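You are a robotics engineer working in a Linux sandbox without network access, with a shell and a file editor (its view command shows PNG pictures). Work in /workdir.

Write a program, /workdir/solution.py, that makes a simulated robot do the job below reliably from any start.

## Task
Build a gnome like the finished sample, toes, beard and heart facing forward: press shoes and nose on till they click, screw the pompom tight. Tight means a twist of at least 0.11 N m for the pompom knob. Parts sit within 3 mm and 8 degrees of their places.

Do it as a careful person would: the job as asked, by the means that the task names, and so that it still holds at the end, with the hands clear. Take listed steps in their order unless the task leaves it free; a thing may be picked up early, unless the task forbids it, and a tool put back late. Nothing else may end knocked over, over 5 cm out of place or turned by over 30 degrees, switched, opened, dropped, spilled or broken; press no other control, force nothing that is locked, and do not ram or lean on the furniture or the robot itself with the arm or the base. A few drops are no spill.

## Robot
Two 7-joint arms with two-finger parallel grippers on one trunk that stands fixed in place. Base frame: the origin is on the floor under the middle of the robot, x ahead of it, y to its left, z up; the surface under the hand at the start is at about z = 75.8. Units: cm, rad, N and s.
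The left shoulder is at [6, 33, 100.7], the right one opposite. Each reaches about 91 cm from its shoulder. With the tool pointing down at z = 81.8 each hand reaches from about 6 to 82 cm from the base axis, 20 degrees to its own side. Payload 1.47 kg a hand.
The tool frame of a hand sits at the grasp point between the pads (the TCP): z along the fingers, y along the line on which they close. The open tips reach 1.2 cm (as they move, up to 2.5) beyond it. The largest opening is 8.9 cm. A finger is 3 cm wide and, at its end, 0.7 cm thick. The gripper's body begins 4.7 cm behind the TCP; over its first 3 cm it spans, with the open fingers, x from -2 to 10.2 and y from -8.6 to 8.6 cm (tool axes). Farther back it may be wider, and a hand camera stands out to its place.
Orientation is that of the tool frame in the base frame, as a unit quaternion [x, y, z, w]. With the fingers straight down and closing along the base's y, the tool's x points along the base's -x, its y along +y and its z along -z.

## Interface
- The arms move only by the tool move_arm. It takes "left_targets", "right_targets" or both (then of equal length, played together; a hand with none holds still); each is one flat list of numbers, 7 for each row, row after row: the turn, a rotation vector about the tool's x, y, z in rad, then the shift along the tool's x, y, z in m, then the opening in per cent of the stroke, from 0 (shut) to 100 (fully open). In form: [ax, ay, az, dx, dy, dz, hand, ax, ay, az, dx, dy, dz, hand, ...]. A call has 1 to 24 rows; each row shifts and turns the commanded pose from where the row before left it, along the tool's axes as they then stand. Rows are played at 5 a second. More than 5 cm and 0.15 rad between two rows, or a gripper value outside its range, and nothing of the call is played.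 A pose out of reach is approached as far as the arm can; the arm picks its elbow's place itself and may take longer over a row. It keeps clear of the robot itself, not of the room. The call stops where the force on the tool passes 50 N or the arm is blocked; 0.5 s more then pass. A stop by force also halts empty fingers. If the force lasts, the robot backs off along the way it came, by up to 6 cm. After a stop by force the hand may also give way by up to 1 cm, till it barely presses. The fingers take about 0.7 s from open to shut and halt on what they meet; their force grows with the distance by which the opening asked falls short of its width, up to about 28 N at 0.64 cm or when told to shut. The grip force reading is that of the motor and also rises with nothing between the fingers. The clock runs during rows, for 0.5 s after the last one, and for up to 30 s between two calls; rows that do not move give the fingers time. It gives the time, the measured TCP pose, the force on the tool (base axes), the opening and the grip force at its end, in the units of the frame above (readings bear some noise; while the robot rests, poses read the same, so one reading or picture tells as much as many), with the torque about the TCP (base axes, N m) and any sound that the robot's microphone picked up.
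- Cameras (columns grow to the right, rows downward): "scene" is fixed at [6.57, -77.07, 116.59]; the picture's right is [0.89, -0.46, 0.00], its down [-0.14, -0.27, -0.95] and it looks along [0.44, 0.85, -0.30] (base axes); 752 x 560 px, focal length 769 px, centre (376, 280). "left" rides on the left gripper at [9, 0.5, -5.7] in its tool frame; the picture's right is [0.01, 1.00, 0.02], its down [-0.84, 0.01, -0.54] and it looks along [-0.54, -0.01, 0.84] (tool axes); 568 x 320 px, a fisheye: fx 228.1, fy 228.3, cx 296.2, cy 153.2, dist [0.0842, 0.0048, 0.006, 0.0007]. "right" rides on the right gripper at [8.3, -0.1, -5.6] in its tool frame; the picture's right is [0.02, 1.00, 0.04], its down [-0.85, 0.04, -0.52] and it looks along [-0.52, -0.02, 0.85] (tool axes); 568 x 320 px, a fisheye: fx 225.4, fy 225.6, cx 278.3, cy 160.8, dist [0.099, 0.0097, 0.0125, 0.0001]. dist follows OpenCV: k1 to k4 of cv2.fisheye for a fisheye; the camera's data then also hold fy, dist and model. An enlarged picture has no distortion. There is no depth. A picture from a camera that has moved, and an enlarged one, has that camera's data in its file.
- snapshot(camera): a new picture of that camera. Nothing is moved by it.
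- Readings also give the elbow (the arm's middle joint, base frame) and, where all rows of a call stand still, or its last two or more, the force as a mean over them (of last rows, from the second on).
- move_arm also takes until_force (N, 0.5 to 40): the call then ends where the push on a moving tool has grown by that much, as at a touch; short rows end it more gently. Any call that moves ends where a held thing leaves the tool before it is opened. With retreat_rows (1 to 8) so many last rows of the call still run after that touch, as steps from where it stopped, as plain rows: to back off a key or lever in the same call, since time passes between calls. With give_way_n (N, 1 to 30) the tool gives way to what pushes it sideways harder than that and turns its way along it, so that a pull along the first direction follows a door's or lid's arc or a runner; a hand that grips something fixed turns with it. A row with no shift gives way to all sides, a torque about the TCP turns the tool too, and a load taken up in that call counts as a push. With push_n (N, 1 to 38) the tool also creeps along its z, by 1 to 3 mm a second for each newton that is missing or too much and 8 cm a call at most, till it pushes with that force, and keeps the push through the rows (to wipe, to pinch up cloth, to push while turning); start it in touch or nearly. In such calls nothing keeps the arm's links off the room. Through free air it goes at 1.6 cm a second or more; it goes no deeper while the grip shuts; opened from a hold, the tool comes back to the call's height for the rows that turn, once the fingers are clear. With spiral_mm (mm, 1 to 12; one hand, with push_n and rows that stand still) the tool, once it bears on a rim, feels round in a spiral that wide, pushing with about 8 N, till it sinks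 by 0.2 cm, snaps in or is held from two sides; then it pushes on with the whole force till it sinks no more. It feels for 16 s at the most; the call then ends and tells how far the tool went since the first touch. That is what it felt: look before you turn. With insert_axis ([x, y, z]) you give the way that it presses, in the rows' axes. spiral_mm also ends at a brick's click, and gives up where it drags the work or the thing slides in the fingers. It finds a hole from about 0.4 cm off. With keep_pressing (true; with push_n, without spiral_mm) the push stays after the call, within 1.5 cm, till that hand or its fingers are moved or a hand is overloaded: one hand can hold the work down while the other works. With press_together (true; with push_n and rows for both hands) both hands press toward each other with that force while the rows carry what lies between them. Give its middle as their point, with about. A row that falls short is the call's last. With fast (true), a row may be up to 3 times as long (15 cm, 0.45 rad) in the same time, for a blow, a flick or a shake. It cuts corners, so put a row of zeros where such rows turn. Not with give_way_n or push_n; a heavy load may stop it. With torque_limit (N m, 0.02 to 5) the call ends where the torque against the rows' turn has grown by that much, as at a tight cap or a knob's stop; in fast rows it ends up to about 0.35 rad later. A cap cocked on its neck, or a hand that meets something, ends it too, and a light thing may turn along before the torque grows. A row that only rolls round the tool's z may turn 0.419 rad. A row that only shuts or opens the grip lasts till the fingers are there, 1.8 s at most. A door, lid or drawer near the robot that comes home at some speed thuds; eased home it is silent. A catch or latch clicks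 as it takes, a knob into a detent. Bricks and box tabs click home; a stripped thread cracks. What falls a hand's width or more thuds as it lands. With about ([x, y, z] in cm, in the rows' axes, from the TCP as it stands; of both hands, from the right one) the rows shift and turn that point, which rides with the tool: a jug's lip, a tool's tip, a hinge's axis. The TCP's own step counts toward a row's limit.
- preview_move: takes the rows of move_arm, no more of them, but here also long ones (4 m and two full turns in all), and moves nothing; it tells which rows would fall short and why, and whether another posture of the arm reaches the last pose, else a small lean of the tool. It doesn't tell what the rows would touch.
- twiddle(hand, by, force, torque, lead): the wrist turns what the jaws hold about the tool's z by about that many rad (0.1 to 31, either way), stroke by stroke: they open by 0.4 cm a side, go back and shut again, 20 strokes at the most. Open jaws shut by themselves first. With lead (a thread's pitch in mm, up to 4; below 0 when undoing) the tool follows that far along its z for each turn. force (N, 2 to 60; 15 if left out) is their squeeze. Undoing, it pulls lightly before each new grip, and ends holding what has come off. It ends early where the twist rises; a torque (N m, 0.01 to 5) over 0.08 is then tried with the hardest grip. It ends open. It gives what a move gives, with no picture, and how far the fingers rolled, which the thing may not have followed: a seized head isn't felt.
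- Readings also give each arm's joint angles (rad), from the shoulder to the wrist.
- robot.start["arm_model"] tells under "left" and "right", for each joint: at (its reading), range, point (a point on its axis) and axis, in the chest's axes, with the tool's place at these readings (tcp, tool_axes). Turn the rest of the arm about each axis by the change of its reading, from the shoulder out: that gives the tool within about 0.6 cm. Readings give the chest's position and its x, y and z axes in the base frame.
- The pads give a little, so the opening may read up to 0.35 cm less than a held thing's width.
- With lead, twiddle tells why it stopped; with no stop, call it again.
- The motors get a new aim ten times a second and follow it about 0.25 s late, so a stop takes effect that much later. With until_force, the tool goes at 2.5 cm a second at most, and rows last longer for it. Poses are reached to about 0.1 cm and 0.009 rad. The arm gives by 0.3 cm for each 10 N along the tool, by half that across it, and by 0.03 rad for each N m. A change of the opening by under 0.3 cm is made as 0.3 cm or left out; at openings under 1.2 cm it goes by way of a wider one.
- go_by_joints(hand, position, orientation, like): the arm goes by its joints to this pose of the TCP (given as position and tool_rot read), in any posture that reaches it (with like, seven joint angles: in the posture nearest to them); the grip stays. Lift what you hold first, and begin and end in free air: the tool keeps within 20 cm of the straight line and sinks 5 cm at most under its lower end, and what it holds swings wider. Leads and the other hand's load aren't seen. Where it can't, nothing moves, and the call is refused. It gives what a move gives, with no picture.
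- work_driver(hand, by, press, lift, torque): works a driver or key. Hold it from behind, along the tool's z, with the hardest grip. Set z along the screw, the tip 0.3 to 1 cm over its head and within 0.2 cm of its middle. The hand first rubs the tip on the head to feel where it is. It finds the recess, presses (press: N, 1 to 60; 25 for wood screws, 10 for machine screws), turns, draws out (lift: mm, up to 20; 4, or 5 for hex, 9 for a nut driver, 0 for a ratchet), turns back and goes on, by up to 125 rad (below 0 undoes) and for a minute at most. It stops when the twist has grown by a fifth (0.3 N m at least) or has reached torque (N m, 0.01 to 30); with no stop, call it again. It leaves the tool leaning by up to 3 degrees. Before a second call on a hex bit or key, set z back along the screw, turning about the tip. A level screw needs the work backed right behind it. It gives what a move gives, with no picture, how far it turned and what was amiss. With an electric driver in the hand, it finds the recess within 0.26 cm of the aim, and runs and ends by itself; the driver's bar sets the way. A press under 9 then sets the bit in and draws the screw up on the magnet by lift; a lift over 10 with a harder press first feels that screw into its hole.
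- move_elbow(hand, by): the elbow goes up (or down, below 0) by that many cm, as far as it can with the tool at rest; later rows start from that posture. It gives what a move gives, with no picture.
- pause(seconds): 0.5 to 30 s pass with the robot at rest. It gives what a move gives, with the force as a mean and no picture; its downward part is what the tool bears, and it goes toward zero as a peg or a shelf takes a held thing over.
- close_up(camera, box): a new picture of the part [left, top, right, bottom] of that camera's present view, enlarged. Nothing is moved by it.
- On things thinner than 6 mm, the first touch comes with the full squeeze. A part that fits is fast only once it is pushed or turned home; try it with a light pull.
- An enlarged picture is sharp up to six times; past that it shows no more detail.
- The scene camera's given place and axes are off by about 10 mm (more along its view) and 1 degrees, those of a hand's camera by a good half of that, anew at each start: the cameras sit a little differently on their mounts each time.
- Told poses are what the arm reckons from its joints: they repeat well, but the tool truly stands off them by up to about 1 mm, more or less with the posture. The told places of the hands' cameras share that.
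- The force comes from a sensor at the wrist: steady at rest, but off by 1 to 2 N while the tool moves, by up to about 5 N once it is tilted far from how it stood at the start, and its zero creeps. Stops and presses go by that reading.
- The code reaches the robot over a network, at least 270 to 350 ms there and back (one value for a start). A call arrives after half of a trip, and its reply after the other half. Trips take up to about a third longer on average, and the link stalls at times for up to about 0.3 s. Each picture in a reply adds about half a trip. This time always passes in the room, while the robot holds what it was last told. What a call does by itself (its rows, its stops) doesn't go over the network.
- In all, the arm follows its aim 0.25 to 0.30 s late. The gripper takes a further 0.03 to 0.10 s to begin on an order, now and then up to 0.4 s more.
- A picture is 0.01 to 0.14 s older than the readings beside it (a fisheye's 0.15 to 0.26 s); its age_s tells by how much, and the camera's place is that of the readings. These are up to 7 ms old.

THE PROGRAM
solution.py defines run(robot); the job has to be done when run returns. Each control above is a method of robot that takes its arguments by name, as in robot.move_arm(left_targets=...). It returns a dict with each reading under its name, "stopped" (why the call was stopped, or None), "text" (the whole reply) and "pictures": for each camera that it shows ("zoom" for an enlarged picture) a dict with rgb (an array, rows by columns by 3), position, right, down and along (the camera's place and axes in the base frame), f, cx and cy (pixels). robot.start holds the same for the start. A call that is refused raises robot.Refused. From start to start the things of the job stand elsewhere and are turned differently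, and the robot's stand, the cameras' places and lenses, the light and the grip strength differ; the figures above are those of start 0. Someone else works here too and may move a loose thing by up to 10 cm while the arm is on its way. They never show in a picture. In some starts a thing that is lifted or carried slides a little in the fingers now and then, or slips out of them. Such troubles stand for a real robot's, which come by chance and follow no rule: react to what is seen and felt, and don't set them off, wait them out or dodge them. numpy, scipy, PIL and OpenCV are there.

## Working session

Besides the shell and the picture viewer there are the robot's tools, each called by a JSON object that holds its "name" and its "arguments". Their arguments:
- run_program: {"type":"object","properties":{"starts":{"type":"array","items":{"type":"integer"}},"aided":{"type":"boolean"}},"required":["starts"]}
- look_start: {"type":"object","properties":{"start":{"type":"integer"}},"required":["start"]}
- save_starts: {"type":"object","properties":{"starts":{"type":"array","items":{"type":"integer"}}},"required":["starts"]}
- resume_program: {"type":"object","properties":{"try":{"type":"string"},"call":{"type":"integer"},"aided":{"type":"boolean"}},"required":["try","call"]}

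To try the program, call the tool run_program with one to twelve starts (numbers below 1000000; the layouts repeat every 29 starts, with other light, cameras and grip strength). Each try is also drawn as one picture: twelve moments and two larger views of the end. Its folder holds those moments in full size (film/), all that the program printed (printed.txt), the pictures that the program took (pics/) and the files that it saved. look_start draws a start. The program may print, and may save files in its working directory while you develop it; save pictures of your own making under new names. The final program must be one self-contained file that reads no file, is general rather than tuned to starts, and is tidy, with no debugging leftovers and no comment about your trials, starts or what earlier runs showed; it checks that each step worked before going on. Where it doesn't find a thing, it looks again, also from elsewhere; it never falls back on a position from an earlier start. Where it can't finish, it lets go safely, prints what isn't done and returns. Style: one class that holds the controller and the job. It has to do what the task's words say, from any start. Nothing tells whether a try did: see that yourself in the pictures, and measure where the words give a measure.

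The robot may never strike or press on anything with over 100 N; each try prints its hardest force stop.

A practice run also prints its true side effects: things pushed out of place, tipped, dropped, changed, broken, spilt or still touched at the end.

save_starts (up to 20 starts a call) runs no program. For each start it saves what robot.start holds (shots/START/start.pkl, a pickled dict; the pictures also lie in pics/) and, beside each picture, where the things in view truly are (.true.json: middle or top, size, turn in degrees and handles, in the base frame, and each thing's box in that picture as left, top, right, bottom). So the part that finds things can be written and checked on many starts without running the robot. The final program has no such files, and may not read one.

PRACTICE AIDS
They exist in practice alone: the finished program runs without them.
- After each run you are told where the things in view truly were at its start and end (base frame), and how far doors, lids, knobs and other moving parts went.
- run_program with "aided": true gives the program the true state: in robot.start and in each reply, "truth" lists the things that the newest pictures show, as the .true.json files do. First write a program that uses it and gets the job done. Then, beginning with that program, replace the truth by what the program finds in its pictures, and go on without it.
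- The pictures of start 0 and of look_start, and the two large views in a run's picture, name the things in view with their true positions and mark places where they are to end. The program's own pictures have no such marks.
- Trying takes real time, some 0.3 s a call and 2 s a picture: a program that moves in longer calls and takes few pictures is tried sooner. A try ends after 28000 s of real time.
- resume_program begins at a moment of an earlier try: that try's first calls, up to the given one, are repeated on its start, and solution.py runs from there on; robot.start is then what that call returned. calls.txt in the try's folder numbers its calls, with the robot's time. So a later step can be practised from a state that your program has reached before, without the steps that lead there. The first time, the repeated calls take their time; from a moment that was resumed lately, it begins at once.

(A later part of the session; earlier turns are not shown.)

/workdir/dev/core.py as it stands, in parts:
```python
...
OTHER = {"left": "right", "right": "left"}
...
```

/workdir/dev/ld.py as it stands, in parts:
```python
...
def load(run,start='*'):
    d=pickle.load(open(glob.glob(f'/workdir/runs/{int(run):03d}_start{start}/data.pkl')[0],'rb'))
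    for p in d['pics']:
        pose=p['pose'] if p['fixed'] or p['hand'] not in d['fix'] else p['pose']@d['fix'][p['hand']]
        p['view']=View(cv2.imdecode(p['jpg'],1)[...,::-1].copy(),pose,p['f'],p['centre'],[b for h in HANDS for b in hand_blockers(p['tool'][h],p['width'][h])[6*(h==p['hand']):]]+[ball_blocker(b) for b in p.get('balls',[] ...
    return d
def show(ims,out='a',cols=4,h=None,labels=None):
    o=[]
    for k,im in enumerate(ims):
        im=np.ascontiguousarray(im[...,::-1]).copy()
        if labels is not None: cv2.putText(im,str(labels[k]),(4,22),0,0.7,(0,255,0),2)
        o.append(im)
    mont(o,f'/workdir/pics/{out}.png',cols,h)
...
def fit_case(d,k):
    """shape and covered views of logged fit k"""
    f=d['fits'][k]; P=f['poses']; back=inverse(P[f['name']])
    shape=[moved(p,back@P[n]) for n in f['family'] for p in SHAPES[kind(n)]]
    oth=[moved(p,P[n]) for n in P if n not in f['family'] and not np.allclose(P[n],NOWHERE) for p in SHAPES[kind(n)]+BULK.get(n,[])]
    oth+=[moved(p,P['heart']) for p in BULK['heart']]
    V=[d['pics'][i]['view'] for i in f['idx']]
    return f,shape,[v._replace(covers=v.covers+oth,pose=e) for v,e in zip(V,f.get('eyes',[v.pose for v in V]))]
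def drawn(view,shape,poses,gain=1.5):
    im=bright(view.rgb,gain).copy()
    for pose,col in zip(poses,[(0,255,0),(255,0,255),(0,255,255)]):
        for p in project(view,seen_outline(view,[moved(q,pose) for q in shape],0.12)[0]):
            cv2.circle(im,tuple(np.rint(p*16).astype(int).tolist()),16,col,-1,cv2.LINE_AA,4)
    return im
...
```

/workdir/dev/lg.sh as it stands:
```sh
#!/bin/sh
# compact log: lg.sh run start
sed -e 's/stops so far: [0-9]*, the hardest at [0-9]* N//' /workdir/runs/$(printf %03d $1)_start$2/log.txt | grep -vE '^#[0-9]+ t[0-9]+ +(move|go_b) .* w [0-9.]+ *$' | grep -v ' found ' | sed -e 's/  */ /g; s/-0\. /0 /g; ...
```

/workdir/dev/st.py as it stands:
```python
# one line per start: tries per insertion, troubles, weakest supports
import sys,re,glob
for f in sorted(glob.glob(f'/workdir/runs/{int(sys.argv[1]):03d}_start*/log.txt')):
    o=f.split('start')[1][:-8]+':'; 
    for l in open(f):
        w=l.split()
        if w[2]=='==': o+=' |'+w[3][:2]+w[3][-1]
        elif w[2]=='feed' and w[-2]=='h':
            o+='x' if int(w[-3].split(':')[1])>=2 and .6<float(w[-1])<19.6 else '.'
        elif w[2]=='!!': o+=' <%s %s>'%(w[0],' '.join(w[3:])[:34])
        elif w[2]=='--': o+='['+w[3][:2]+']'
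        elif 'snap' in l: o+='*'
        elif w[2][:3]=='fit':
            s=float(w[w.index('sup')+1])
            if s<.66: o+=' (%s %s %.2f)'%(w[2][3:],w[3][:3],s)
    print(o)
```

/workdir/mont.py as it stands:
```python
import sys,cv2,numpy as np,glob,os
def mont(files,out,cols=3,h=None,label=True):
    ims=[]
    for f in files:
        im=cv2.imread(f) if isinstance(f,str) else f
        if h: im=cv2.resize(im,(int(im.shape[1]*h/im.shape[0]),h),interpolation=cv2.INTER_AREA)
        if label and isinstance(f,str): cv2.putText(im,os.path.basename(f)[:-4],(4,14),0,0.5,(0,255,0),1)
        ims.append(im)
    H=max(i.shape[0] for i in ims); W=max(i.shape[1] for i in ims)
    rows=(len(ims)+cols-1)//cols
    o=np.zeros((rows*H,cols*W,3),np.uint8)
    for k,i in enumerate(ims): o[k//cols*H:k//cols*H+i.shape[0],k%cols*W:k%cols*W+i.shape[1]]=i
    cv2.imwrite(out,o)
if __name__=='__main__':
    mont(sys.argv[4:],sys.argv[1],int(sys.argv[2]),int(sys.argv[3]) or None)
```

```bash
cd /workdir/dev; python st.py 38; ./lg.sh 38 389 | sed -n '/== pompom/,$p' | grep -v 'fit[0-9]* \(body\|hat\|shoe\|nose\)' | cut -c1-150 | head -70
```

```text
382: |sh1x[wa]..*[pu] |sh2 <#218 missed the shoe> (22 sho 0.00) (23 sho 0.32)[ex] |sh2..*[pu] |boy.. |noe. (55 bas 0.00)..*[pu][se]. |bed (72 bas 0.00).. |het[wa]xxxxxxxxxxxxxxx <#874 the heart does not go on>[se]. |het[wa]xx.. (135 bas 0.62) |hat.. |pomx[wa] (164 pom 0.00)xxxxxx[be][be] |het.
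383: |sh1 <#185 the shoe slipped out> (20 sho 0.29)[ex] |sh1 (27 bas 0.00)..*[pu] |sh2 (40 bas 0.00)..*[pu] |boy.. |noe...*[pu][se]. |bed.. |het[wa]xxxxxxxxxxxxxxx <#914 the heart does not go on>[se]. |het[wa]xxxxxxxxxxxxxxx <#1193 the heart does not go on>[se]. |het[wa].. |hat (195 bas 0.00).. |pomx[wa]xxx[be][be]
384: |sh1..*[pu] |sh2.*. |boy.. |noe...*[pu][se]. |bed.. |het[wa].. |hat.. |pom.[be][be]
385: |sh1..*[pu] |sh2 (12 bas 0.00) (18 bas 0.00).*. |boy (25 bas 0.00).. |noe...*[pu][se]. |bed (59 bas 0.00).. |het[se]. |het[wa].. |hat (91 bas 0.00).. |pom (106 bas 0.00)x[wa] (111 pom 0.00).[be][be][be][be][be][be][be][be][be][be] (114 bas 0.61) |bed. (126 bas 0.55) (131 hea 0.20) <#985 the heart is not where it was> (132 bas 0.58) (134 hea 0.39) (135 hea 0.31)[ex][ex][ex] (139 bas 0.63) (141 hea 0.41)[ex][ex][ex] (145 bas 0.60) (147 hea 0.38)[ex][ex] (150 bas 0.63) (152 hea 0.32)[ex][ex][ex] (156 bas 0.62) (158 hea 0.33)[ex][ex][ex] (162 bas 0.60) (164 hea 0.27)[ex][ex][ex]
387: |sh1[se]. |sh1 (7 hat 0.00)..*[pu] |sh2 (20 hat 0.00)..*[pu] |boy (33 hat 0.00).. |noe[se]x |noe. (55 hat 0.00).*.[se]. |bed (66 hat 0.00) (70 bas 0.00).. |het[se] (81 hat 0.00). |het[wa].. |hat[se] |hat[se] (106 bas 0.61). |hat.. (117 bod 0.62) |pom[se]. |pomx[wa]xxxx[be][be] |het. |het. |het.
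388: |sh1 (5 bas 0.58)..*[pu] |sh2..*[pu] |boy (27 hat 0.00).. |noe. (44 hat 0.00)..*[pu][se]. |bed (60 bas 0.00).. |het[se] (71 hat 0.00). |het (76 hat 0.00)[wa].. |hat.. |pom.[be][be] |het.
389: |sh1 (5 bas 0.00).*. |sh2 (12 bod 0.00)..* |boy <#253 the body slipped out> (31 bod 0.16)[ex] |boy <#370 missed the body> (37 bod 0.00) (42 bod 0.16)[ex] |boy.. |noe (57 hat 0.00)...*[pu][se]. |bedx[wa].. |het (91 bas 0.00) (92 hat 0.00)[wa]xxxx.. |hat.. |pomx[wa] (136 pom 0.00)xxx[be][be][be][be][be][be] (143 bas 0.65) |bed |het.
390: |sh1[se]. |sh1 <#156 missed the shoe> (12 sho 0.00) (14 sho 0.36)[ex] |sh1 (21 bas 0.00).*. |sh2..*[pu] |boy.. |noe[se]x |noe..*.[se]. |bed (79 bas 0.00).. |het[se]. |het[wa].. |hat.. |pom.[be][be]
391: |sh1.*. |sh2 (13 hat 0.20).*. |boy (25 hat 0.01) <#260 the hat is not where it was>[se]. (29 hat 0.01) (35 hat 0.08)[ex] |boy.. |noe..*.[se]. |bed (70 bas 0.00).. |het[wa].. |hat.. |pomx[be][be]
393: |sh1[se]. |sh1.*. |sh2..*[pu] |boy.. |noe. (49 hat 0.00).*.[se]. |bed (60 hat 0.00) (64 bas 0.00).. (66 bas 0.65) |het[wa].. |hatx[wa].. |pomx[be][be][be]
#944 t1458 == pompom
#954 t1476 fit129 pompom None [52.89 -15.69 75.37] 135.0 d [-0.12 -0.22 -0.16] [0 0 0.] sup 1.00 len 19 err [0.1 -0.1 -0.1]
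#959 t1484 grip l [52.92 -15.65 78.23] F [-0.6, 0.3, -0.2] tw 0.01 w 2.89 G 26.7 tilt -0
#960 t1484 fit130 pompom left [52.94 -15.65 75.36] 135.1 d [-0.01 -0.06 -0.01] [0 0 0.1] sup 0.95 len 7 err [0.1 0 -0.1]
#962 t1489 fit131 base None [56. -4.24 75.46] 8.6 d [-0.07 -0.02 -0.09] [0 0 -0.] sup 1.00 len 6 err [-0.2 -0.3 0] -0
#966 t1493 fit132 pompom left [56.03 -4.25 99.21] 143.4 d [0.01 -0.02 -0.02] [0.1 -0.1 0] sup 0.98 len 7 err [0 0 -0.1]
#971 t1499 fit133 base None [56.22 -4.2 75.46] 9.0 d [0.15 -0.01 -0.09] [0.1 0 0.5] sup 0.76 len 198 err [0 -0.2 0] 0
#975 t1503 fit134 pompom left [56.26 -4.23 97.75] 143.7 d [-0.02 0.02 0.03] [-0.1 0 0] sup 0.99 len 10 err [0.2 0 -0.2]
#975 t1503 fit135 base None [56.28 -4.23 75.45] 9.0 d [0.06 -0.04 -0.01] [0 0 0.] sup 0.79 len 10 err [0.1 -0.2 0] 0
#980 t1510 feed 0.19:-0 0.33:-0 0.47:2 0.49:4 h 1.01
#981 t1511 -- watcher
#985 t1516 fit136 pompom left [56.29 -4.23 97.15] 143.7 d [0 0 0.] [0 0 -0.] sup 0.00 len 0 err [0.1 0 -0.2]
#985 t1516 shift None
#987 t1516 fit137 pompom left [56.28 -4.24 97.15] 143.5 d [0.01 0.02 0] [-0.1 0.1 -0.1] sup 0.98 len 10 err [0.1 0 -0.2]
#987 t1516 fit138 base None [56.27 -4.27 75.45] 9.0 d [-0.01 -0.04 -0.01] [0 0 -0.] sup 0.89 len 9 err [0.1 -0.3 0] 0
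#991 t1522 feed 0.23:-0 0.37:0 0.40:3 h 1.10
#994 t1523 fit139 pompom left [56.25 -4.28 97.35] 143.6 d [0.03 -0.03 -0.03] [0.1 0.1 0.1] sup 0.98 len 10 err [0.1 -0.1 -0.2]
#994 t1523 fit140 base None [56.29 -4.25 75.44] 9.0 d [0.02 0.02 0] [0 0 0.] sup 0.84 len 10 err [0.1 -0.3 0] 0
#998 t1528 feed 0.24:-0 0.35:1 0.35:3 h 1.17
#1001 t1530 fit141 pompom left [56.35 -4.4 97.43] 143.7 d [-0.05 0.02 0.05] [-0.1 0 0.1] sup 0.99 len 10 err [0.1 0 -0.1]
#1001 t1530 fit142 base None [56.27 -4.25 75.44] 9.0 d [-0.03 0 0] [0 0 -0.] sup 0.83 len 10 err [0.1 -0.3 0] 0
#1007 t1537 feed 0.17:-0 0.29:0 0.46:0 0.73:-1 0.74:3 h 0.72
#1016 t1555 -- bear
#1024 t1564 feed 0.24:0 0.58:0 0.76:3 0.76:8 0.76:11 0.77:17
#1029 t1571 grip l [56.25 -4.25 98.53] F [-0.6, 0.6, 0.1] tw 0.00 w 2.89 G 26.1 tilt -0
#1030 t1575 spin 4.48 l [56.42 -4.02 98.46] F [1.2, 3.5, 2.8] tw 0.02 w 2.89
#1036 t1585 grip l [56.33 -4.17 98.43] F [1.3, 1.9, -0.3] tw 0.00 w 2.92 G 26.9 tilt -0
#1037 t1590 spin 4.41 l [56.4 -4.1 98.39] F [0.3, 4.2, 3.0] tw 0.02 w 2.92
#1044 t1601 grip l [56.37 -4.21 98.49] F [1.3, 1.6, -0.3] tw 0.01 w 2.89 G 26.8 tilt -0
#1045 t1604 spin 4.41 l [56.44 -4.15 98.48] F [1.0, 3.9, 2.8] tw 0.01 w 2.89
#1051 t1614 grip l [56.37 -4.24 98.57] F [2.2, 0.5, 1.1] tw 0.00 w 2.92 G 26.9 tilt 0
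#1052 t1618 spin 4.40 l [56.41 -4.07 98.52] F [1.6, 3.7, 1.9] tw 0.01 w 2.89
#1059 t1630 grip l [56.36 -4.25 98.57] F [0.9, 0.3, -0.1] tw -0.01 w 2.92 G 26.7 tilt 0
#1060 t1635 spin 4.40 l [56.48 -4.08 98.49] F [0.5, 3.1, 3.0] tw 0.01 w 2.92
#1066 t1645 -- bear
#1073 t1652 feed 0.31:0 0.33:5 0.34:9 0.34:14 0.35:19
#1074 t1653 grip l [56.36 -4.21 98.58] F [1.0, 2.2, 0.8] tw -0.02 w 2.92 G 27.1 tilt -0
#1075 t1658 spin 4.40 l [56.4 -4.22 98.56] F [0.7, 3.5, 3.1] tw 0.01 w 2.92
#1080 t1666 -- bear
#1087 t1674 feed 0.24:0 0.34:5 0.35:10 0.34:14 0.37:19
#1088 t1675 grip l [56.35 -4.24 98.5] F [-0.1, 1.4, -0.4] tw -0.01 w 2.92 G 27.2 tilt -0
#1089 t1678 spin 4.39 l [56.5 -4.07 98.45] F [0.9, 3.2, 2.8] tw 0.02 w 2.92
#1094 t1687 -- bear
#1103 t1697 feed 0.22:0 0.36:3 0.40:8 0.58:6 0.67:13 0.78:12 0.93:20
#1104 t1698 grip l [56.3 -4.21 98.53] F [0.6, 1.5, -0.3] tw 0.01 w 2.89 G 27.1 tilt -0
#1105 t1702 spin 4.40 l [56.27 -4.18 98.58] F [0.3, 2.9, 2.3] tw 0.01 w 2.89
#1110 t1710 -- bear
#1119 t1720 feed 0.24:0 0.37:4 0.41:8 0.59:8 0.76:6 0.80:14 0.92:18
#1120 t1721 grip l [56.21 -4.23 98.55] F [-2.7, 1.2, 0.1] tw 0.00 w 2.92 G 26.9 tilt -0
#1121 t1724 move l [56.42 -4.1 98.69] F [-2.4, 0.2, 0.1] tw -0.12 w 2.89 stopped in row 9 (left hand): the torque grew by the amount asked; the comman
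#1121 t1724 spin 4.40 l [56.42 -4.1 98.69] F [-2.4, 0.2, 0.1] tw -0.12 w 2.89
#1121 t1724 -- bear
#1128 t1732 feed 0.24:0 0.27:5 0.35:9 0.48:11 0.48:16
#1129 t1733 spin 0.07 l [56.48 -4.06 98.7] F [-0.8, 1.5, -1.0] tw 0.05 w 2.89
#1130 t1734 spin 0.07 l [56.45 -4.08 98.64] F [-0.4, 1.2, -2.0] tw 0.03 w 2.89
#1131 t1735 spin 0.07 l [56.48 -4.02 98.67] F [-0.3, 0.9, -2.9] tw 0.07 w 2.89
#1132 t1736 spin 0.07 l [56.5 -4.02 98.7] F [0.3, 1.2, -1.6] tw 0.12 w 2.89
#1133 t1737 spin 0.07 l [56.45 -4.06 98.75] F [0.3, 1.9, -0.3] tw 0.15 w 2.89
#1134 t1738 spin 0.07 l [56.48 -4.14 98.78] F [0.5, 1.4, -0.6] tw 0.11 w 2.92
#1135 t1739 spin 0.07 l [56.49 -4.07 98.79] F [0.4, 1.9, 0.4] tw 0.23 w 2.92
#1136 t1740 spin 0.07 l [56.49 -4.06 98.8] F [0.7, 1.4, 0.2] tw 0.21 w 2.92
#1147 t1760 inspect
#1159 t1778 fit143 base None [57.03 -3.49 75.46] -4.7 d [0.87 0.63 0.02] [-0.3 0.1 -13.7] sup 0.65 len 221 err [-0.3 -0.2 0] 1
#1159 t1778 fit146 beard base [57.01 -3.45 84.3] -17.9 d [-0.03 -0.02 0.04] [0.1 -0.2 -13.4] sup 0.73 len 55 err [-0.2 -0.1 0.1] 0
#1159 t1778 fit148 heart base [58.59 2.11 76.15] 166.8 d [-0.08 -0.1 0.07] [0.9 1.8 -8.] sup 0.88 len 28 err [-0.1 -0.1 0] 180
#1159 t1778 fit149 pompom base [57.08 -3.35 95.65] 130.0 d [0.01 -0.03 -0.01] [0 0 -0.] sup 1.00 len 19 err [0 -0.1 0]
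#1159 t1778 == beard
#1159 t1778 == heart
#1170 t1804 fit152 heart base [58.48 2.19 75.96] 167.0 d [0.05 -0.17 -0.12] [0 -0.4 0.2] sup 0.87 len 37 err [-0.2 0 -0.2] -180
#1174 t1810 grip l [56.41 2.79 82.89] F [-1.2, 0.7, -0.4] tw -0.00 w 0.61 G 26.1 tilt 54
```

```bash
cd /workdir/dev; cat > t_scr.py <<'E'
exec(open('ld.py').read())
def trace(run,s):
    d=load(run,s); on=False; last=None
    for n,c,a,r in d['log']:
        if 'torque_limit' in a:
            h='left' if 'left_targets' in a else 'right'; o=OTHER[h]
            if not on: print(s,h,'helper z',Rotation.from_quat(r[o+'_tool_rot']).as_matrix()[:,2],'joints',np.array(r[h+'_joint angles']),np.array(r[o+'_joint angles']))
            on=True
            print(n,np.array(r[h+'_position']),r[h+'_contact_force'],'| before',np.array(last[o+'_position']),last[o+'_contact_force'],'after',np.array(r[o+'_position']),r[o+'_contact_force'],'S' if r['stopped'] else '')
        last=r
    return d
for s in sys.argv[2:]: d=trace(int(sys.argv[1]),int(s))
E
OMP_NUM_THREADS=1 python t_scr.py 38 389 385;  ./lg.sh 38 385 | sed -n '/== pompom/,$p' | grep -v 'fit[0-9]* \(body\|hat\|shoe\|nose\)' | grep -A42 -m1 'torque grew' | cut -c1-150
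```

```text
389 left helper z [-0.11  0.7  -0.71] joints [ 0.4   0.58  0.36  1.23 -0.2   1.37 -1.68] [ 0.03  0.58  0.16  1.87  0.93  0.94 -2.24]
1030 [56.42 -4.02 98.46] [1.2, 3.5, 2.8] | before [ 57.19 -10.38  80.4 ] [-4.6, -3.6, 16.7] after [ 57.2  -10.33  80.41] [-3.9, -2.7, 16.3] 
1037 [56.4  -4.1  98.39] [0.3, 4.2, 3.0] | before [ 57.25 -10.34  80.4 ] [-3.2, -2.6, 15.9] after [ 57.25 -10.35  80.42] [-3.3, -2.8, 16.4] 
1045 [56.44 -4.15 98.48] [1.0, 3.9, 2.8] | before [ 57.25 -10.33  80.4 ] [-3.0, -2.2, 15.9] after [ 57.25 -10.36  80.42] [-3.8, -2.6, 16.7] 
1052 [56.41 -4.07 98.52] [1.6, 3.7, 1.9] | before [ 57.25 -10.32  80.4 ] [-3.3, -2.1, 16.0] after [ 57.24 -10.33  80.42] [-4.5, -2.3, 18.1] 
1060 [56.48 -4.08 98.49] [0.5, 3.1, 3.0] | before [ 57.26 -10.31  80.38] [-3.9, -1.7, 17.1] after [ 57.26 -10.31  80.4 ] [-3.9, -2.2, 17.0] 
1075 [56.4  -4.22 98.56] [0.7, 3.5, 3.1] | before [ 57.62 -10.7   80.39] [-3.2, -4.0, 19.3] after [ 57.62 -10.73  80.4 ] [-3.5, -4.2, 19.3] 
1089 [56.5  -4.07 98.45] [0.9, 3.2, 2.8] | before [ 57.89 -11.27  80.37] [-2.0, -4.4, 19.3] after [ 57.88 -11.26  80.38] [-2.3, -4.3, 19.6] 
1105 [56.27 -4.18 98.58] [0.3, 2.9, 2.3] | before [ 58.31 -12.07  79.38] [-0.9, -6.1, 17.2] after [ 58.28 -12.02  79.37] [-0.4, -5.5, 16.4] 
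1121 [56.42 -4.1  98.69] [-2.4, 0.2, 0.1] | before [ 58.65 -12.72  78.38] [-0.4, -6.6, 17.2] after [ 58.71 -12.76  78.39] [0.8, -3.7, 2.1] S
385 right helper z [ 0.05 -0.72 -0.7 ] joints [ 0.6   0.69 -0.26  1.04  0.16  1.43  1.69] [ 0.17  0.74  0.19  1.64  1.03  0.72 -2.  ]
787 [64.4  -4.75 98.09] [-2.4, -2.6, 3.6] | before [64.13  1.42 80.13] [-4.0, 2.9, 18.5] after [64.13  1.42 80.13] [-3.4, 2.6, 18.0] 
801 [64.42 -4.85 98.05] [1.0, -2.1, 2.1] | before [64.2   1.63 80.13] [-3.7, 2.4, 15.4] after [64.21  1.61 80.13] [-2.9, 1.7, 14.6] 
815 [64.45 -4.85 98.1 ] [-1.0, -2.8, 4.1] | before [64.27  1.93 80.13] [-3.7, 2.3, 15.1] after [64.27  1.93 80.13] [-3.4, 2.2, 14.8] 
828 [64.43 -4.7  98.13] [-0.9, -2.3, 4.0] | before [64.34  2.26 80.14] [-4.1, 3.4, 15.6] after [64.35  2.26 80.14] [-3.9, 3.0, 15.7] 
843 [64.42 -4.79 98.02] [-1.6, -2.0, 3.5] | before [64.48  2.53 80.13] [-1.0, 1.3, 17.7] after [64.49  2.53 80.13] [-0.8, 1.1, 17.5] 
857 [64.43 -4.87 97.99] [-1.4, -1.8, 3.0] | before [64.58  2.49 80.12] [-3.6, 2.9, 18.4] after [64.58  2.47 80.12] [-3.0, 2.6, 18.2] 
873 [64.49 -4.92 98.06] [-2.3, -2.1, 4.4] | before [64.67  2.65 80.12] [-2.5, 3.3, 18.4] after [64.66  2.61 80.12] [-2.4, 3.0, 18.5] 
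888 [64.43 -4.88 98.07] [0.6, -1.3, 2.8] | before [64.73  2.77 80.15] [-4.2, 4.2, 15.4] after [64.73  2.76 80.14] [-4.1, 3.9, 15.4] 
906 [64.4  -4.85 98.04] [0.3, -0.4, 0.1] | before [64.98  3.61 79.06] [-1.3, 4.5, 16.4] after [65.01  3.68 79.02] [0.6, 2.4, 0.3] S
#906 t1408 move r [64.4 -4.85 98.04] F [0.3, -0.4, 0.1] tw -0.06 w 2.93 stopped in row 8 (right hand): the torque grew by the amount asked; the comman
#906 t1408 spin 4.38 r [64.4 -4.85 98.04] F [0.3, -0.4, 0.1] tw -0.06 w 2.93
#906 t1408 -- bear
#915 t1418 feed 0.33:-0 0.40:3 0.51:6 0.59:9 0.64:12 0.74:15 0.85:17
#916 t1419 spin 0.07 r [64.45 -4.89 98.04] F [-1.3, -0.6, -0.1] tw 0.16 w 2.93
#917 t1420 spin 0.07 r [64.42 -4.93 98.04] F [-0.7, -0.7, -0.2] tw 0.14 w 2.93
#918 t1421 spin 0.07 r [64.44 -4.88 98.06] F [-0.6, -0.5, -0.2] tw 0.12 w 2.93
#919 t1422 spin 0.07 r [64.46 -4.85 98.07] F [-1.3, -0.2, -0.3] tw 0.24 w 2.89
#920 t1423 spin 0.07 r [64.4 -4.81 98.09] F [-1.3, -0.3, -0.1] tw 0.23 w 2.89
#932 t1442 inspect
#947 t1468 fit114 base None [63.94 -5.21 75.07] 150.6 d [0.29 0.55 -0.03] [-0.1 0 -3.] sup 0.61 len 263 err [0.1 0 0] 1
#947 t1468 fit117 beard base [63.94 -5.22 83.85] 119.8 d [-0.01 -0.01 -0.01] [-0.2 -0.4 -30.2] sup 0.80 len 69 err [0 -0.1 0] -0
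#947 t1468 fit119 heart base [60.24 -9.62 75.75] 137.9 d [0.04 0.06 0.05] [0.4 -2.7 -11.] sup 0.94 len 35 err [0 -0.1 0.1] 180
#947 t1468 fit120 pompom base [63.92 -5.29 95.22] -149.5 d [0.02 0.05 -0.05] [0 0 -0.] sup 0.85 len 19 err [0 -0.1 0]
#947 t1468 == beard
#956 t1486 fit123 beard base [63.9 -5.15 83.87] 120.2 d [0.07 -0.01 0] [0 0 0.4] sup 0.89 len 96 err [-0.1 -0.1 0] 0
#960 t1494 grip r [60.99 -0.1 86.47] F [0.1, 1.2, -0.8] tw -0.02 w 2.13 G 27.8 tilt 44
#961 t1494 fit124 beard right [63.89 -5.14 83.83] 120.0 d [0.02 0 -0.04] [0 -0.5 -0.2] sup 0.87 len 42 err [0 0 -0.] -0
#962 t1494 fit125 beard right [63.9 -5.16 83.74] 120.0 d [-0.03 0 -0.09] [0 -1.5 0] sup 0.84 len 43 err [0 0 -0.1] 0
#964 t1498 feed 0.01:3 h -0.11
#970 t1508 inspect
#985 t1535 fit126 base None [63.76 -5.35 75.] 149.1 d [0.09 0.21 -0.07] [0 -0.2 -1.5] sup 0.55 len 265 err [0.1 0 -0.1] -30
#985 t1535 fit129 beard base [63.81 -5.37 83.85] 149.2 d [-0.03 -0.01 0.05] [0 -0.1 0.1] sup 0.79 len 70 err [0 -0.1 0] 0
#985 t1535 fit131 heart base [61.08 -8.14 75.05] 127.4 d [0.24 -1.82 -0.59] [0.2 1. -9.1] sup 0.20 len 25 err [-1.7 3.2 -0.7] 139
#985 t1535 !! the heart is not where it was
#1023 t1592 tour left edge 80 table 75.07
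#1061 t1645 tour right edge 74 table 75.07
#1061 t1645 fit132 base None [63.79 -5.34 75.08] 148.8 d [-0.03 -0.02 0.08] [-0.1 -0.1 -0.3] sup 0.58 len 411 err [0.1 0 0] -30
#1061 t1645 fit133 sample None [76.18 33.1 75.22] 165.7 d [-0.01 0.01 0.01] [0 0.1 0] sup 0.87 len 257 
#1061 t1645 fit134 heart base [60.14 -8.23 76.64] -111.8 d [0.87 -1.07 0.92] [0.3 -4.7 111.9] sup 0.39 len 40 err [-2.2 3.1 0.9] -100
#1061 t1645 fit135 heart base [60.27 -8.49 75.63] -111.9 d [0.37 -1.08 -0.09] [1.1 -2.8 99.2] sup 0.31 len 38 err [-2.2 2.9 -0.1] -100
#1088 t1705 -- examine136 heart [79.8 -15.2 76.3] False [0 0 6.] tilt 0 true [([62.7, -11.2, 81.7], 3)]
#1114 t1753 -- examine137 heart [81. 18.4 76.3] False [0 0 6.] tilt 0 true [([62.7, -11.2, 81.7], 3)]
#1140 t1799 -- examine138 heart [81.4 10.4 76.3] False [0 0 6.] tilt 0 true [([62.7, -11.2, 81.7], 3)]
#1179 t1861 tour left edge 80 table 75.07
#1217 t1915 tour right edge 74 table 75.07
#1217 t1915 fit139 base None [63.82 -5.31 75.21] 149.3 d [-0.01 -0.05 0.13] [0 -0.1 0.4] sup 0.63 len 368 err [0.1 0.1 0.1] -30
#1217 t1915 fit140 sample None [76.18 33.11 75.23] 165.8 d [0 -0.01 0.02] [0 0 0.] sup 0.87 len 245 
#1217 t1915 fit141 heart base [60.86 -9.78 75.93] 171.3 d [-0.76 -0.24 0.08] [0.5 -3.4 22.] sup 0.41 len 10 err [-1.5 1.3 0.2] -177
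#1246 t1979 -- examine142 heart [84.2 16.4 76.3] False [0 0 6.] tilt 0 true [([62.7, -11.2, 81.7], 3)]
#1271 t2024 -- examine143 heart [85.4 -24.4 76.3] False [0 0 6.] tilt 0 true [([62.7, -11.2, 81.7], 3)]
#1299 t2076 -- examine144 heart [77.8 12.4 76.3] False [0 0 6.] tilt 0 true [([62.7, -11.2, 81.7], 3)]
#1338 t2140 tour left edge 80 table 75.07
```

View /workdir/runs/038_start389/film.png

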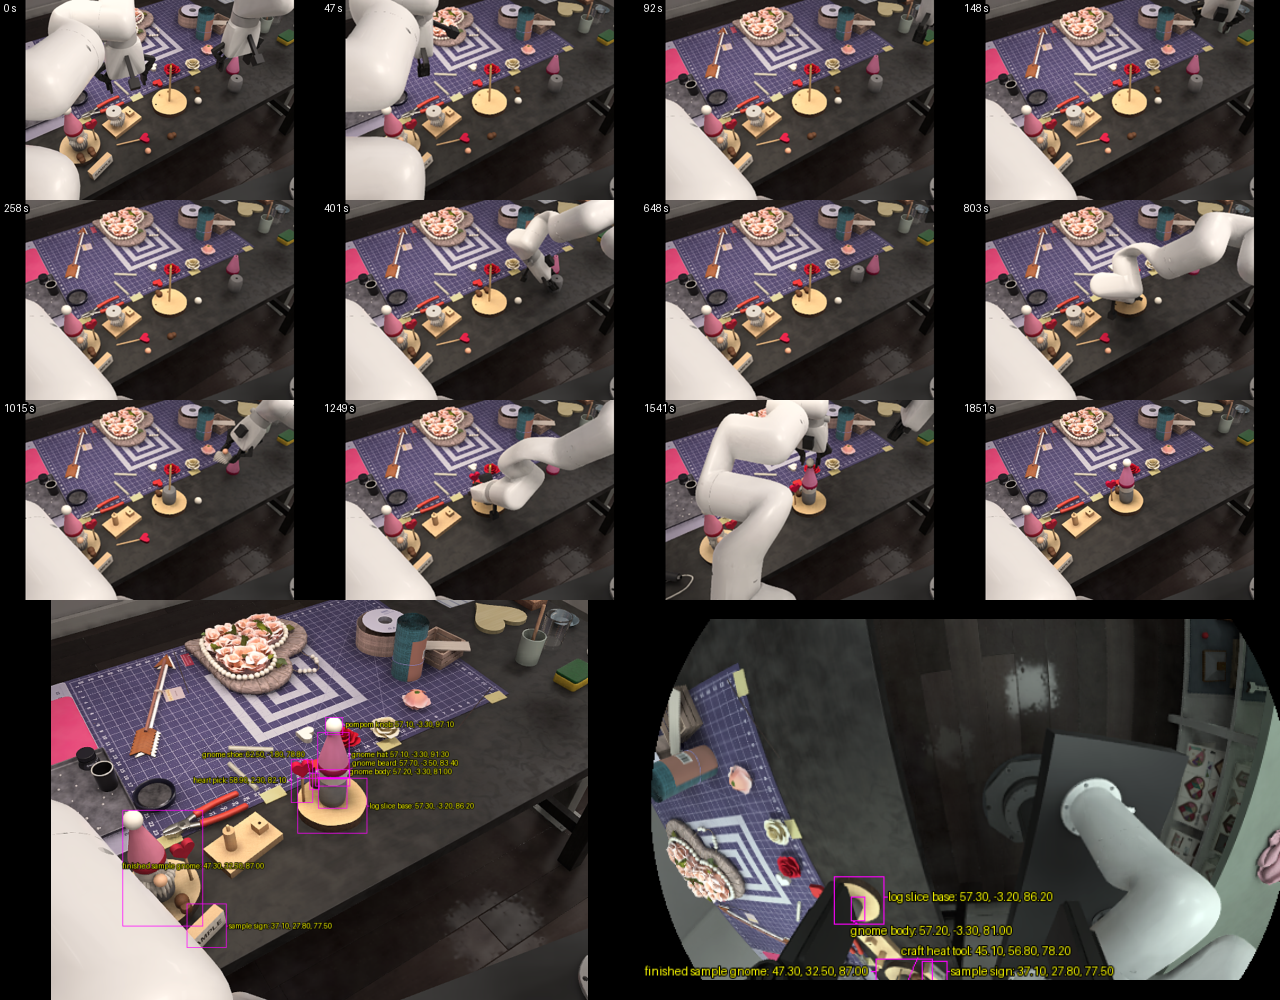

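```bash
cd /workdir/dev; ./lg.sh 38 387 | sed -n '/== pompom/,$p' | grep -A200 -m1 'inspect' | grep -v 'fit[0-9]* \(body\|hat\|shoe\|nose\|beard\|pompom\)' | cut -c1-150 | head -30; echo;  ./lg.sh 38 383 | sed -n '/== heart/,$p' | cut -c1-150 | head -32
```

```text
#1069 t1720 inspect
#1084 t1747 fit143 base None [65.09 6.49 76.51] -76.8 d [0.06 -0.06 -0.11] [-0.1 0 0.7] sup 0.74 len 221 err [-0.1 0.1 -0.1] 0
#1084 t1747 fit148 heart base [70.92 6.75 77.2] 109.1 d [-0.05 -0.13 0.04] [-0.7 0 4.5] sup 0.86 len 26 err [0 -0.1 -0.1] 179
#1084 t1747 == heart
#1093 t1770 fit152 heart base [70.87 6.75 77.28] -71.7 d [0.05 0.09 0.12] [-0.3 0.1 -0.8] sup 0.80 len 40 err [0 -0.1 0] -2
#1094 t1771 move r [72.13 1.01 86.69] F [1.7, 2.7, 0.3] tw 0.01 w 1.4 right hand out of reach, approached as far as the arm can: row 1 (row 1: the arm
#1097 t1776 grip r [71.29 4.5 84.1] F [1.8, 2.7, 0.4] tw 0.02 w 0.59 G 27.0 tilt 55
#1098 t1776 fit153 heart right [70.94 6.76 77.28] -74.3 d [0.01 0.07 0] [-0.3 -0.1 -2.6] sup 0.82 len 6 err [-0.1 -0.1 0] -4
#1099 t1776 fit154 heart right [70.92 6.74 77.28] -74.9 d [0.01 -0.03 0] [-0.4 0 -0.5] sup 0.87 len 6 err [-0.1 -0.1 0] -5
#1105 t1784 feed 0.01:2 0.02:4 0.02:5 0.03:7 0.03:9 h 0.10
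#1111 t1795 inspect
#1126 t1820 fit155 base None [65.11 6.52 76.57] -76.7 d [-0.03 0.02 0.05] [-0.2 0 0.1] sup 0.76 len 224 err [-0.1 0.1 0] 0
#1126 t1820 fit160 heart base [70.86 6.82 77.25] -68.0 d [0.01 0.07 0.05] [0.3 2.1 8.7] sup 0.85 len 30 err [0 0 -0.] 0
#1126 t1820 == heart
#1135 t1844 fit164 heart base [70.82 6.94 77.39] -69.6 d [-0.11 0.07 0.19] [-0.1 -0.4 -1.7] sup 0.97 len 36 err [0 0.2 0.1] -2
#1136 t1845 move r [72.06 1.11 86.63] F [1.5, 2.8, 0.2] tw 0.03 w 1.4 right hand out of reach, approached as far as the arm can: row 1 (row 1: the arm
#1140 t1851 move r [71.3 4.56 84.16] F [1.7, 2.7, 0.3] tw 0.03 w 1.4 right hand out of reach, approached as far as the arm can: row 1 (row 1: the arm 
#1142 t1854 grip r [71.36 4.47 84.1] F [1.6, 2.9, 0.6] tw 0.02 w 0.59 G 26.7 tilt 55
#1143 t1854 fit165 heart right [70.8 6.93 77.39] -68.7 d [0 -0.02 0] [0 0 0.9] sup 0.99 len 6 err [0.1 0.2 0.1] 0
#1144 t1854 fit166 heart right [70.81 6.92 77.37] -68.8 d [0.01 0 -0.02] [-0.1 -0.2 -0.1] sup 0.96 len 6 err [0.1 0.2 0.1] 0
#1149 t1861 feed 0.05:3 0.07:5 0.10:6 0.14:8 h 0.27
#1156 t1874 inspect
#1171 t1899 fit167 base None [64.02 6.4 76.57] -78.9 d [-0.13 -1.09 0.01] [-0.2 0 -2.2] sup 0.77 len 230 err [-0.1 0.1 0] 0
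#1171 t1899 fit172 heart base [69.76 6.52 77.24] -73.4 d [-0.03 0.05 0.03] [0.3 2.5 5.5] sup 0.91 len 31 err [0.1 0.1 0] -0
#1171 t1899 == heart
#1180 t1922 fit176 heart base [69.71 6.45 77.27] -73.8 d [0.02 -0.01 0.07] [0 0.2 -0.4] sup 0.90 len 36 err [0.1 0 0] -1
#1187 t1932 grip r [70.39 4.01 84.04] F [1.5, 3.0, 0.5] tw 0.03 w 0.59 G 27.6 tilt 58
#1188 t1932 fit177 heart right [69.76 6.47 77.27] -75.1 d [0 0.05 0] [0.1 0 -1.3] sup 0.96 len 6 err [0 0 0.] -2
#1189 t1932 fit178 heart right [69.76 6.47 77.27] -75.2 d [0 0 0.] [0 0 -0.1] sup 0.97 len 6 err [0 0 0.] -2
#1195 t1940 feed 0.03:3 0.04:3 0.05:6 0.06:8 0.07:9 h 0.05

#731 t1157 == heart
#741 t1176 fit90 heart None [53.13 -9.31 77.27] -28.9 d [-0.06 0.03 -0.06] [0 0.2 -0.1] sup 0.95 len 30 err [0 0 0.1] -178
#748 t1186 grip r [47.24 -5.59 79.52] F [-0.2, 1.1, -0.4] tw 0.01 w 0.6 G 26.4 tilt -35
#749 t1186 fit91 heart right [53.19 -9.22 77.28] -44.0 d [0.01 0.11 -0.01] [0.1 -0.1 0] sup 0.99 len 10 err [0 0 0.1] 167
#751 t1190 fit92 base None [44.98 -19.58 76.41] -167.7 d [-0.01 -0.08 -0.16] [0 0 0.] sup 0.87 len 27 err [0.1 0.2 -0.2] 0
#752 t1190 fit93 hat None [32.28 -32.66 76.46] -0.0 d [0 0.03 -0.17] [0 0 -0.] sup 0.89 len 29 err [0 0.1 -0.1]
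#757 t1200 fit94 heart right [45.27 -25.38 83.23] 11.9 d [0.06 0.01 -0.03] [-0.1 -0.2 -0.5] sup 0.97 len 10 err [0.2 0 0] 180
#762 t1205 fit95 base None [45.07 -19.68 76.58] -168.2 d [-0.07 0.04 0.01] [-0.1 0 -0.4] sup 0.82 len 115 err [0.2 0.1 0] -0
#764 t1209 -- watcher
#770 t1216 fit96 heart right [45.07 -25.29 79.58] 10.2 d [-0.11 0.13 0.03] [0.3 -0.2 -1.7] sup 0.94 len 14 err [0 0.1 0] -180
#770 t1216 shift [0.14 -0.04 -0.03]
#774 t1216 fit97 heart right [45.14 -25.46 79.58] 11.7 d [-0.07 -0.06 0.02] [-0.3 0.4 -0.2] sup 0.93 len 32 err [0.1 0 0] -178
#774 t1216 fit98 base None [45.23 -19.39 76.64] -168.2 d [-0.22 -0.25 0.06] [0 0.1 0] sup 0.84 len 22 err [0.3 0.4 0.1] -0
#778 t1225 feed 0.21:0 0.29:3 h 1.51
#783 t1226 fit99 heart right [45.37 -25.1 79.49] 12.0 d [0.01 -0.02 -0.05] [0 0.1 0.2] sup 0.93 len 32 err [0.1 0 0] -178
#783 t1226 fit100 base None [45.25 -19.38 76.65] -168.2 d [-0.02 0 0.02] [0 0 -0.] sup 0.82 len 22 err [0.3 0.4 0.1] -0
#787 t1233 feed 0.16:-0 0.31:-1 0.38:3 h 1.46
#792 t1234 fit101 heart right [45.36 -25.05 79.42] 11.3 d [-0.01 0.02 0.06] [0.1 -0.3 -0.7] sup 0.93 len 31 err [0.1 -0.1 0] -179
#792 t1234 fit102 base None [45.26 -19.36 76.67] -168.2 d [-0.02 -0.02 0.01] [0 0 -0.] sup 0.82 len 22 err [0.3 0.4 0.1] -0
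#796 t1241 feed 0.24:0 0.37:1 0.38:6 h 1.50
#801 t1242 fit103 heart right [45.33 -25.03 79.37] 11.4 d [0.01 0.01 -0.02] [0 -0.1 -0.5] sup 0.95 len 31 err [0.1 0 0] -179
#801 t1242 fit104 base None [45.27 -19.35 76.67] -168.2 d [-0.01 -0.01 0.01] [0 0 -0.] sup 0.81 len 22 err [0.4 0.4 0.1] -0
#805 t1249 feed 0.22:-0 0.41:1 0.42:5 h 1.44
#810 t1250 fit105 heart right [45.51 -25.2 79.4] 11.4 d [0.04 0.01 -0.04] [0 -0.2 -0.4] sup 0.95 len 38 err [0.1 0 0] -179
#810 t1250 fit106 base None [45.28 -19.33 76.68] -168.2 d [-0.01 -0.01 0.01] [0 0 -0.] sup 0.80 len 22 err [0.4 0.5 0.1] -0
#817 t1260 feed 0.20:0 0.42:0 0.49:3 h 1.42
#822 t1262 fit107 heart right [45.48 -24.94 79.45] 11.9 d [-0.03 -0.04 0.04] [-0.2 0.1 0.1] sup 0.94 len 33 err [0.1 -0.1 0] -179
#822 t1262 fit108 base None [45.29 -19.32 76.69] -168.2 d [-0.01 -0.01 0.01] [0 0 -0.] sup 0.83 len 22 err [0.4 0.5 0.1] -0
#826 t1269 feed 0.20:0 0.41:0 0.42:4 h 1.45
#831 t1270 fit109 heart right [45.27 -25.08 79.42] 11.5 d [0.01 0.05 -0.02] [0.3 -0.2 -0.4] sup 0.93 len 31 err [0.1 0 0] -179
#831 t1270 fit110 base None [45.3 -19.31 76.7] -168.2 d [-0.01 -0.01 0.01] [0 0 -0.] sup 0.82 len 22 err [0.4 0.5 0.1] -0
#835 t1276 feed 0.25:-0 0.45:0 0.49:4 h 1.42
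```

```bash
cd /workdir/dev; ./lg.sh 38 382 | sed -n '/== heart/,$p' | cut -c1-150 | sed -n '7,18p'; OMP_NUM_THREADS=1 python - <<'E'
exec(open('ld.py').read())
d=load(38,383); e=load(38,382)
ims=[]
ks=[k for k,f in enumerate(e['fits']) if f['name']=='base' and f['spread'][3]==0.08 and f['about'][2,3]<e['fits'][0]['before'][2,3]+8 and 'beard' in f['family']]
print(ks[:3])
for D,k in ((d,98),(d,130),(e,ks[0]),(e,ks[5])):
    f,shape,views=fit_case(D,k); print(f['name'])
    ims+=[drawn(v,shape,[f['fit'][0]]) for v in views][-2:]
show(ims,cols=4,h=480)
E
```

```text
#705 t1102 fit83 hat None [52.16 -27.37 76.34] 0.0 d [-0.03 0.04 -0.01] [0 0 0.] sup 0.94 len 34 err [-0.1 0.1 0]
#710 t1111 fit84 heart left [52.73 -9.77 82.92] -173.4 d [0.02 -0.04 -0.03] [-0.5 -0.2 -0.3] sup 0.94 len 9 err [0 0 0.1] -179
#715 t1117 fit85 base None [53.22 -4.21 76.3] -172.9 d [-0.1 0.12 -0.01] [-0.2 -0.1 0.5] sup 0.80 len 214 err [0.1 0.1 0] 1
#717 t1121 -- watcher
#722 t1129 fit86 heart left [52.82 -9.91 79.45] -173.0 d [0.12 0.02 0.18] [0.4 0 0] sup 0.92 len 21 err [-0.2 0 0.2] -180
#722 t1129 shift [0.12 -0.02 -0.18]
#726 t1129 fit87 heart left [52.93 -9.95 79.27] -173.2 d [0.01 0.07 0] [0.4 0 -0.2] sup 0.95 len 44 err [-0.1 0 0] 180
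#726 t1129 fit88 base None [53.1 -3.99 76.14] -172.9 d [0.09 -0.23 -0.16] [0.1 0 0] sup 0.79 len 36 err [0 0.3 -0.1] 1
#732 t1140 feed 0.11:2 0.12:4 h 1.68
#737 t1141 fit89 heart left [52.79 -9.68 79.02] -172.8 d [0.02 -0.02 0] [-0.4 -0.2 0] sup 0.94 len 44 err [-0.1 -0.1 0] -180
#737 t1141 fit90 base None [53.1 -3.98 76.13] -172.9 d [0 -0.01 -0.02] [0 0 -0.] sup 0.81 len 34 err [0 0.3 -0.2] 0
#743 t1150 feed 0.13:0 0.18:3 h 1.68
[88, 90, 92]
base
hat
base
base
```

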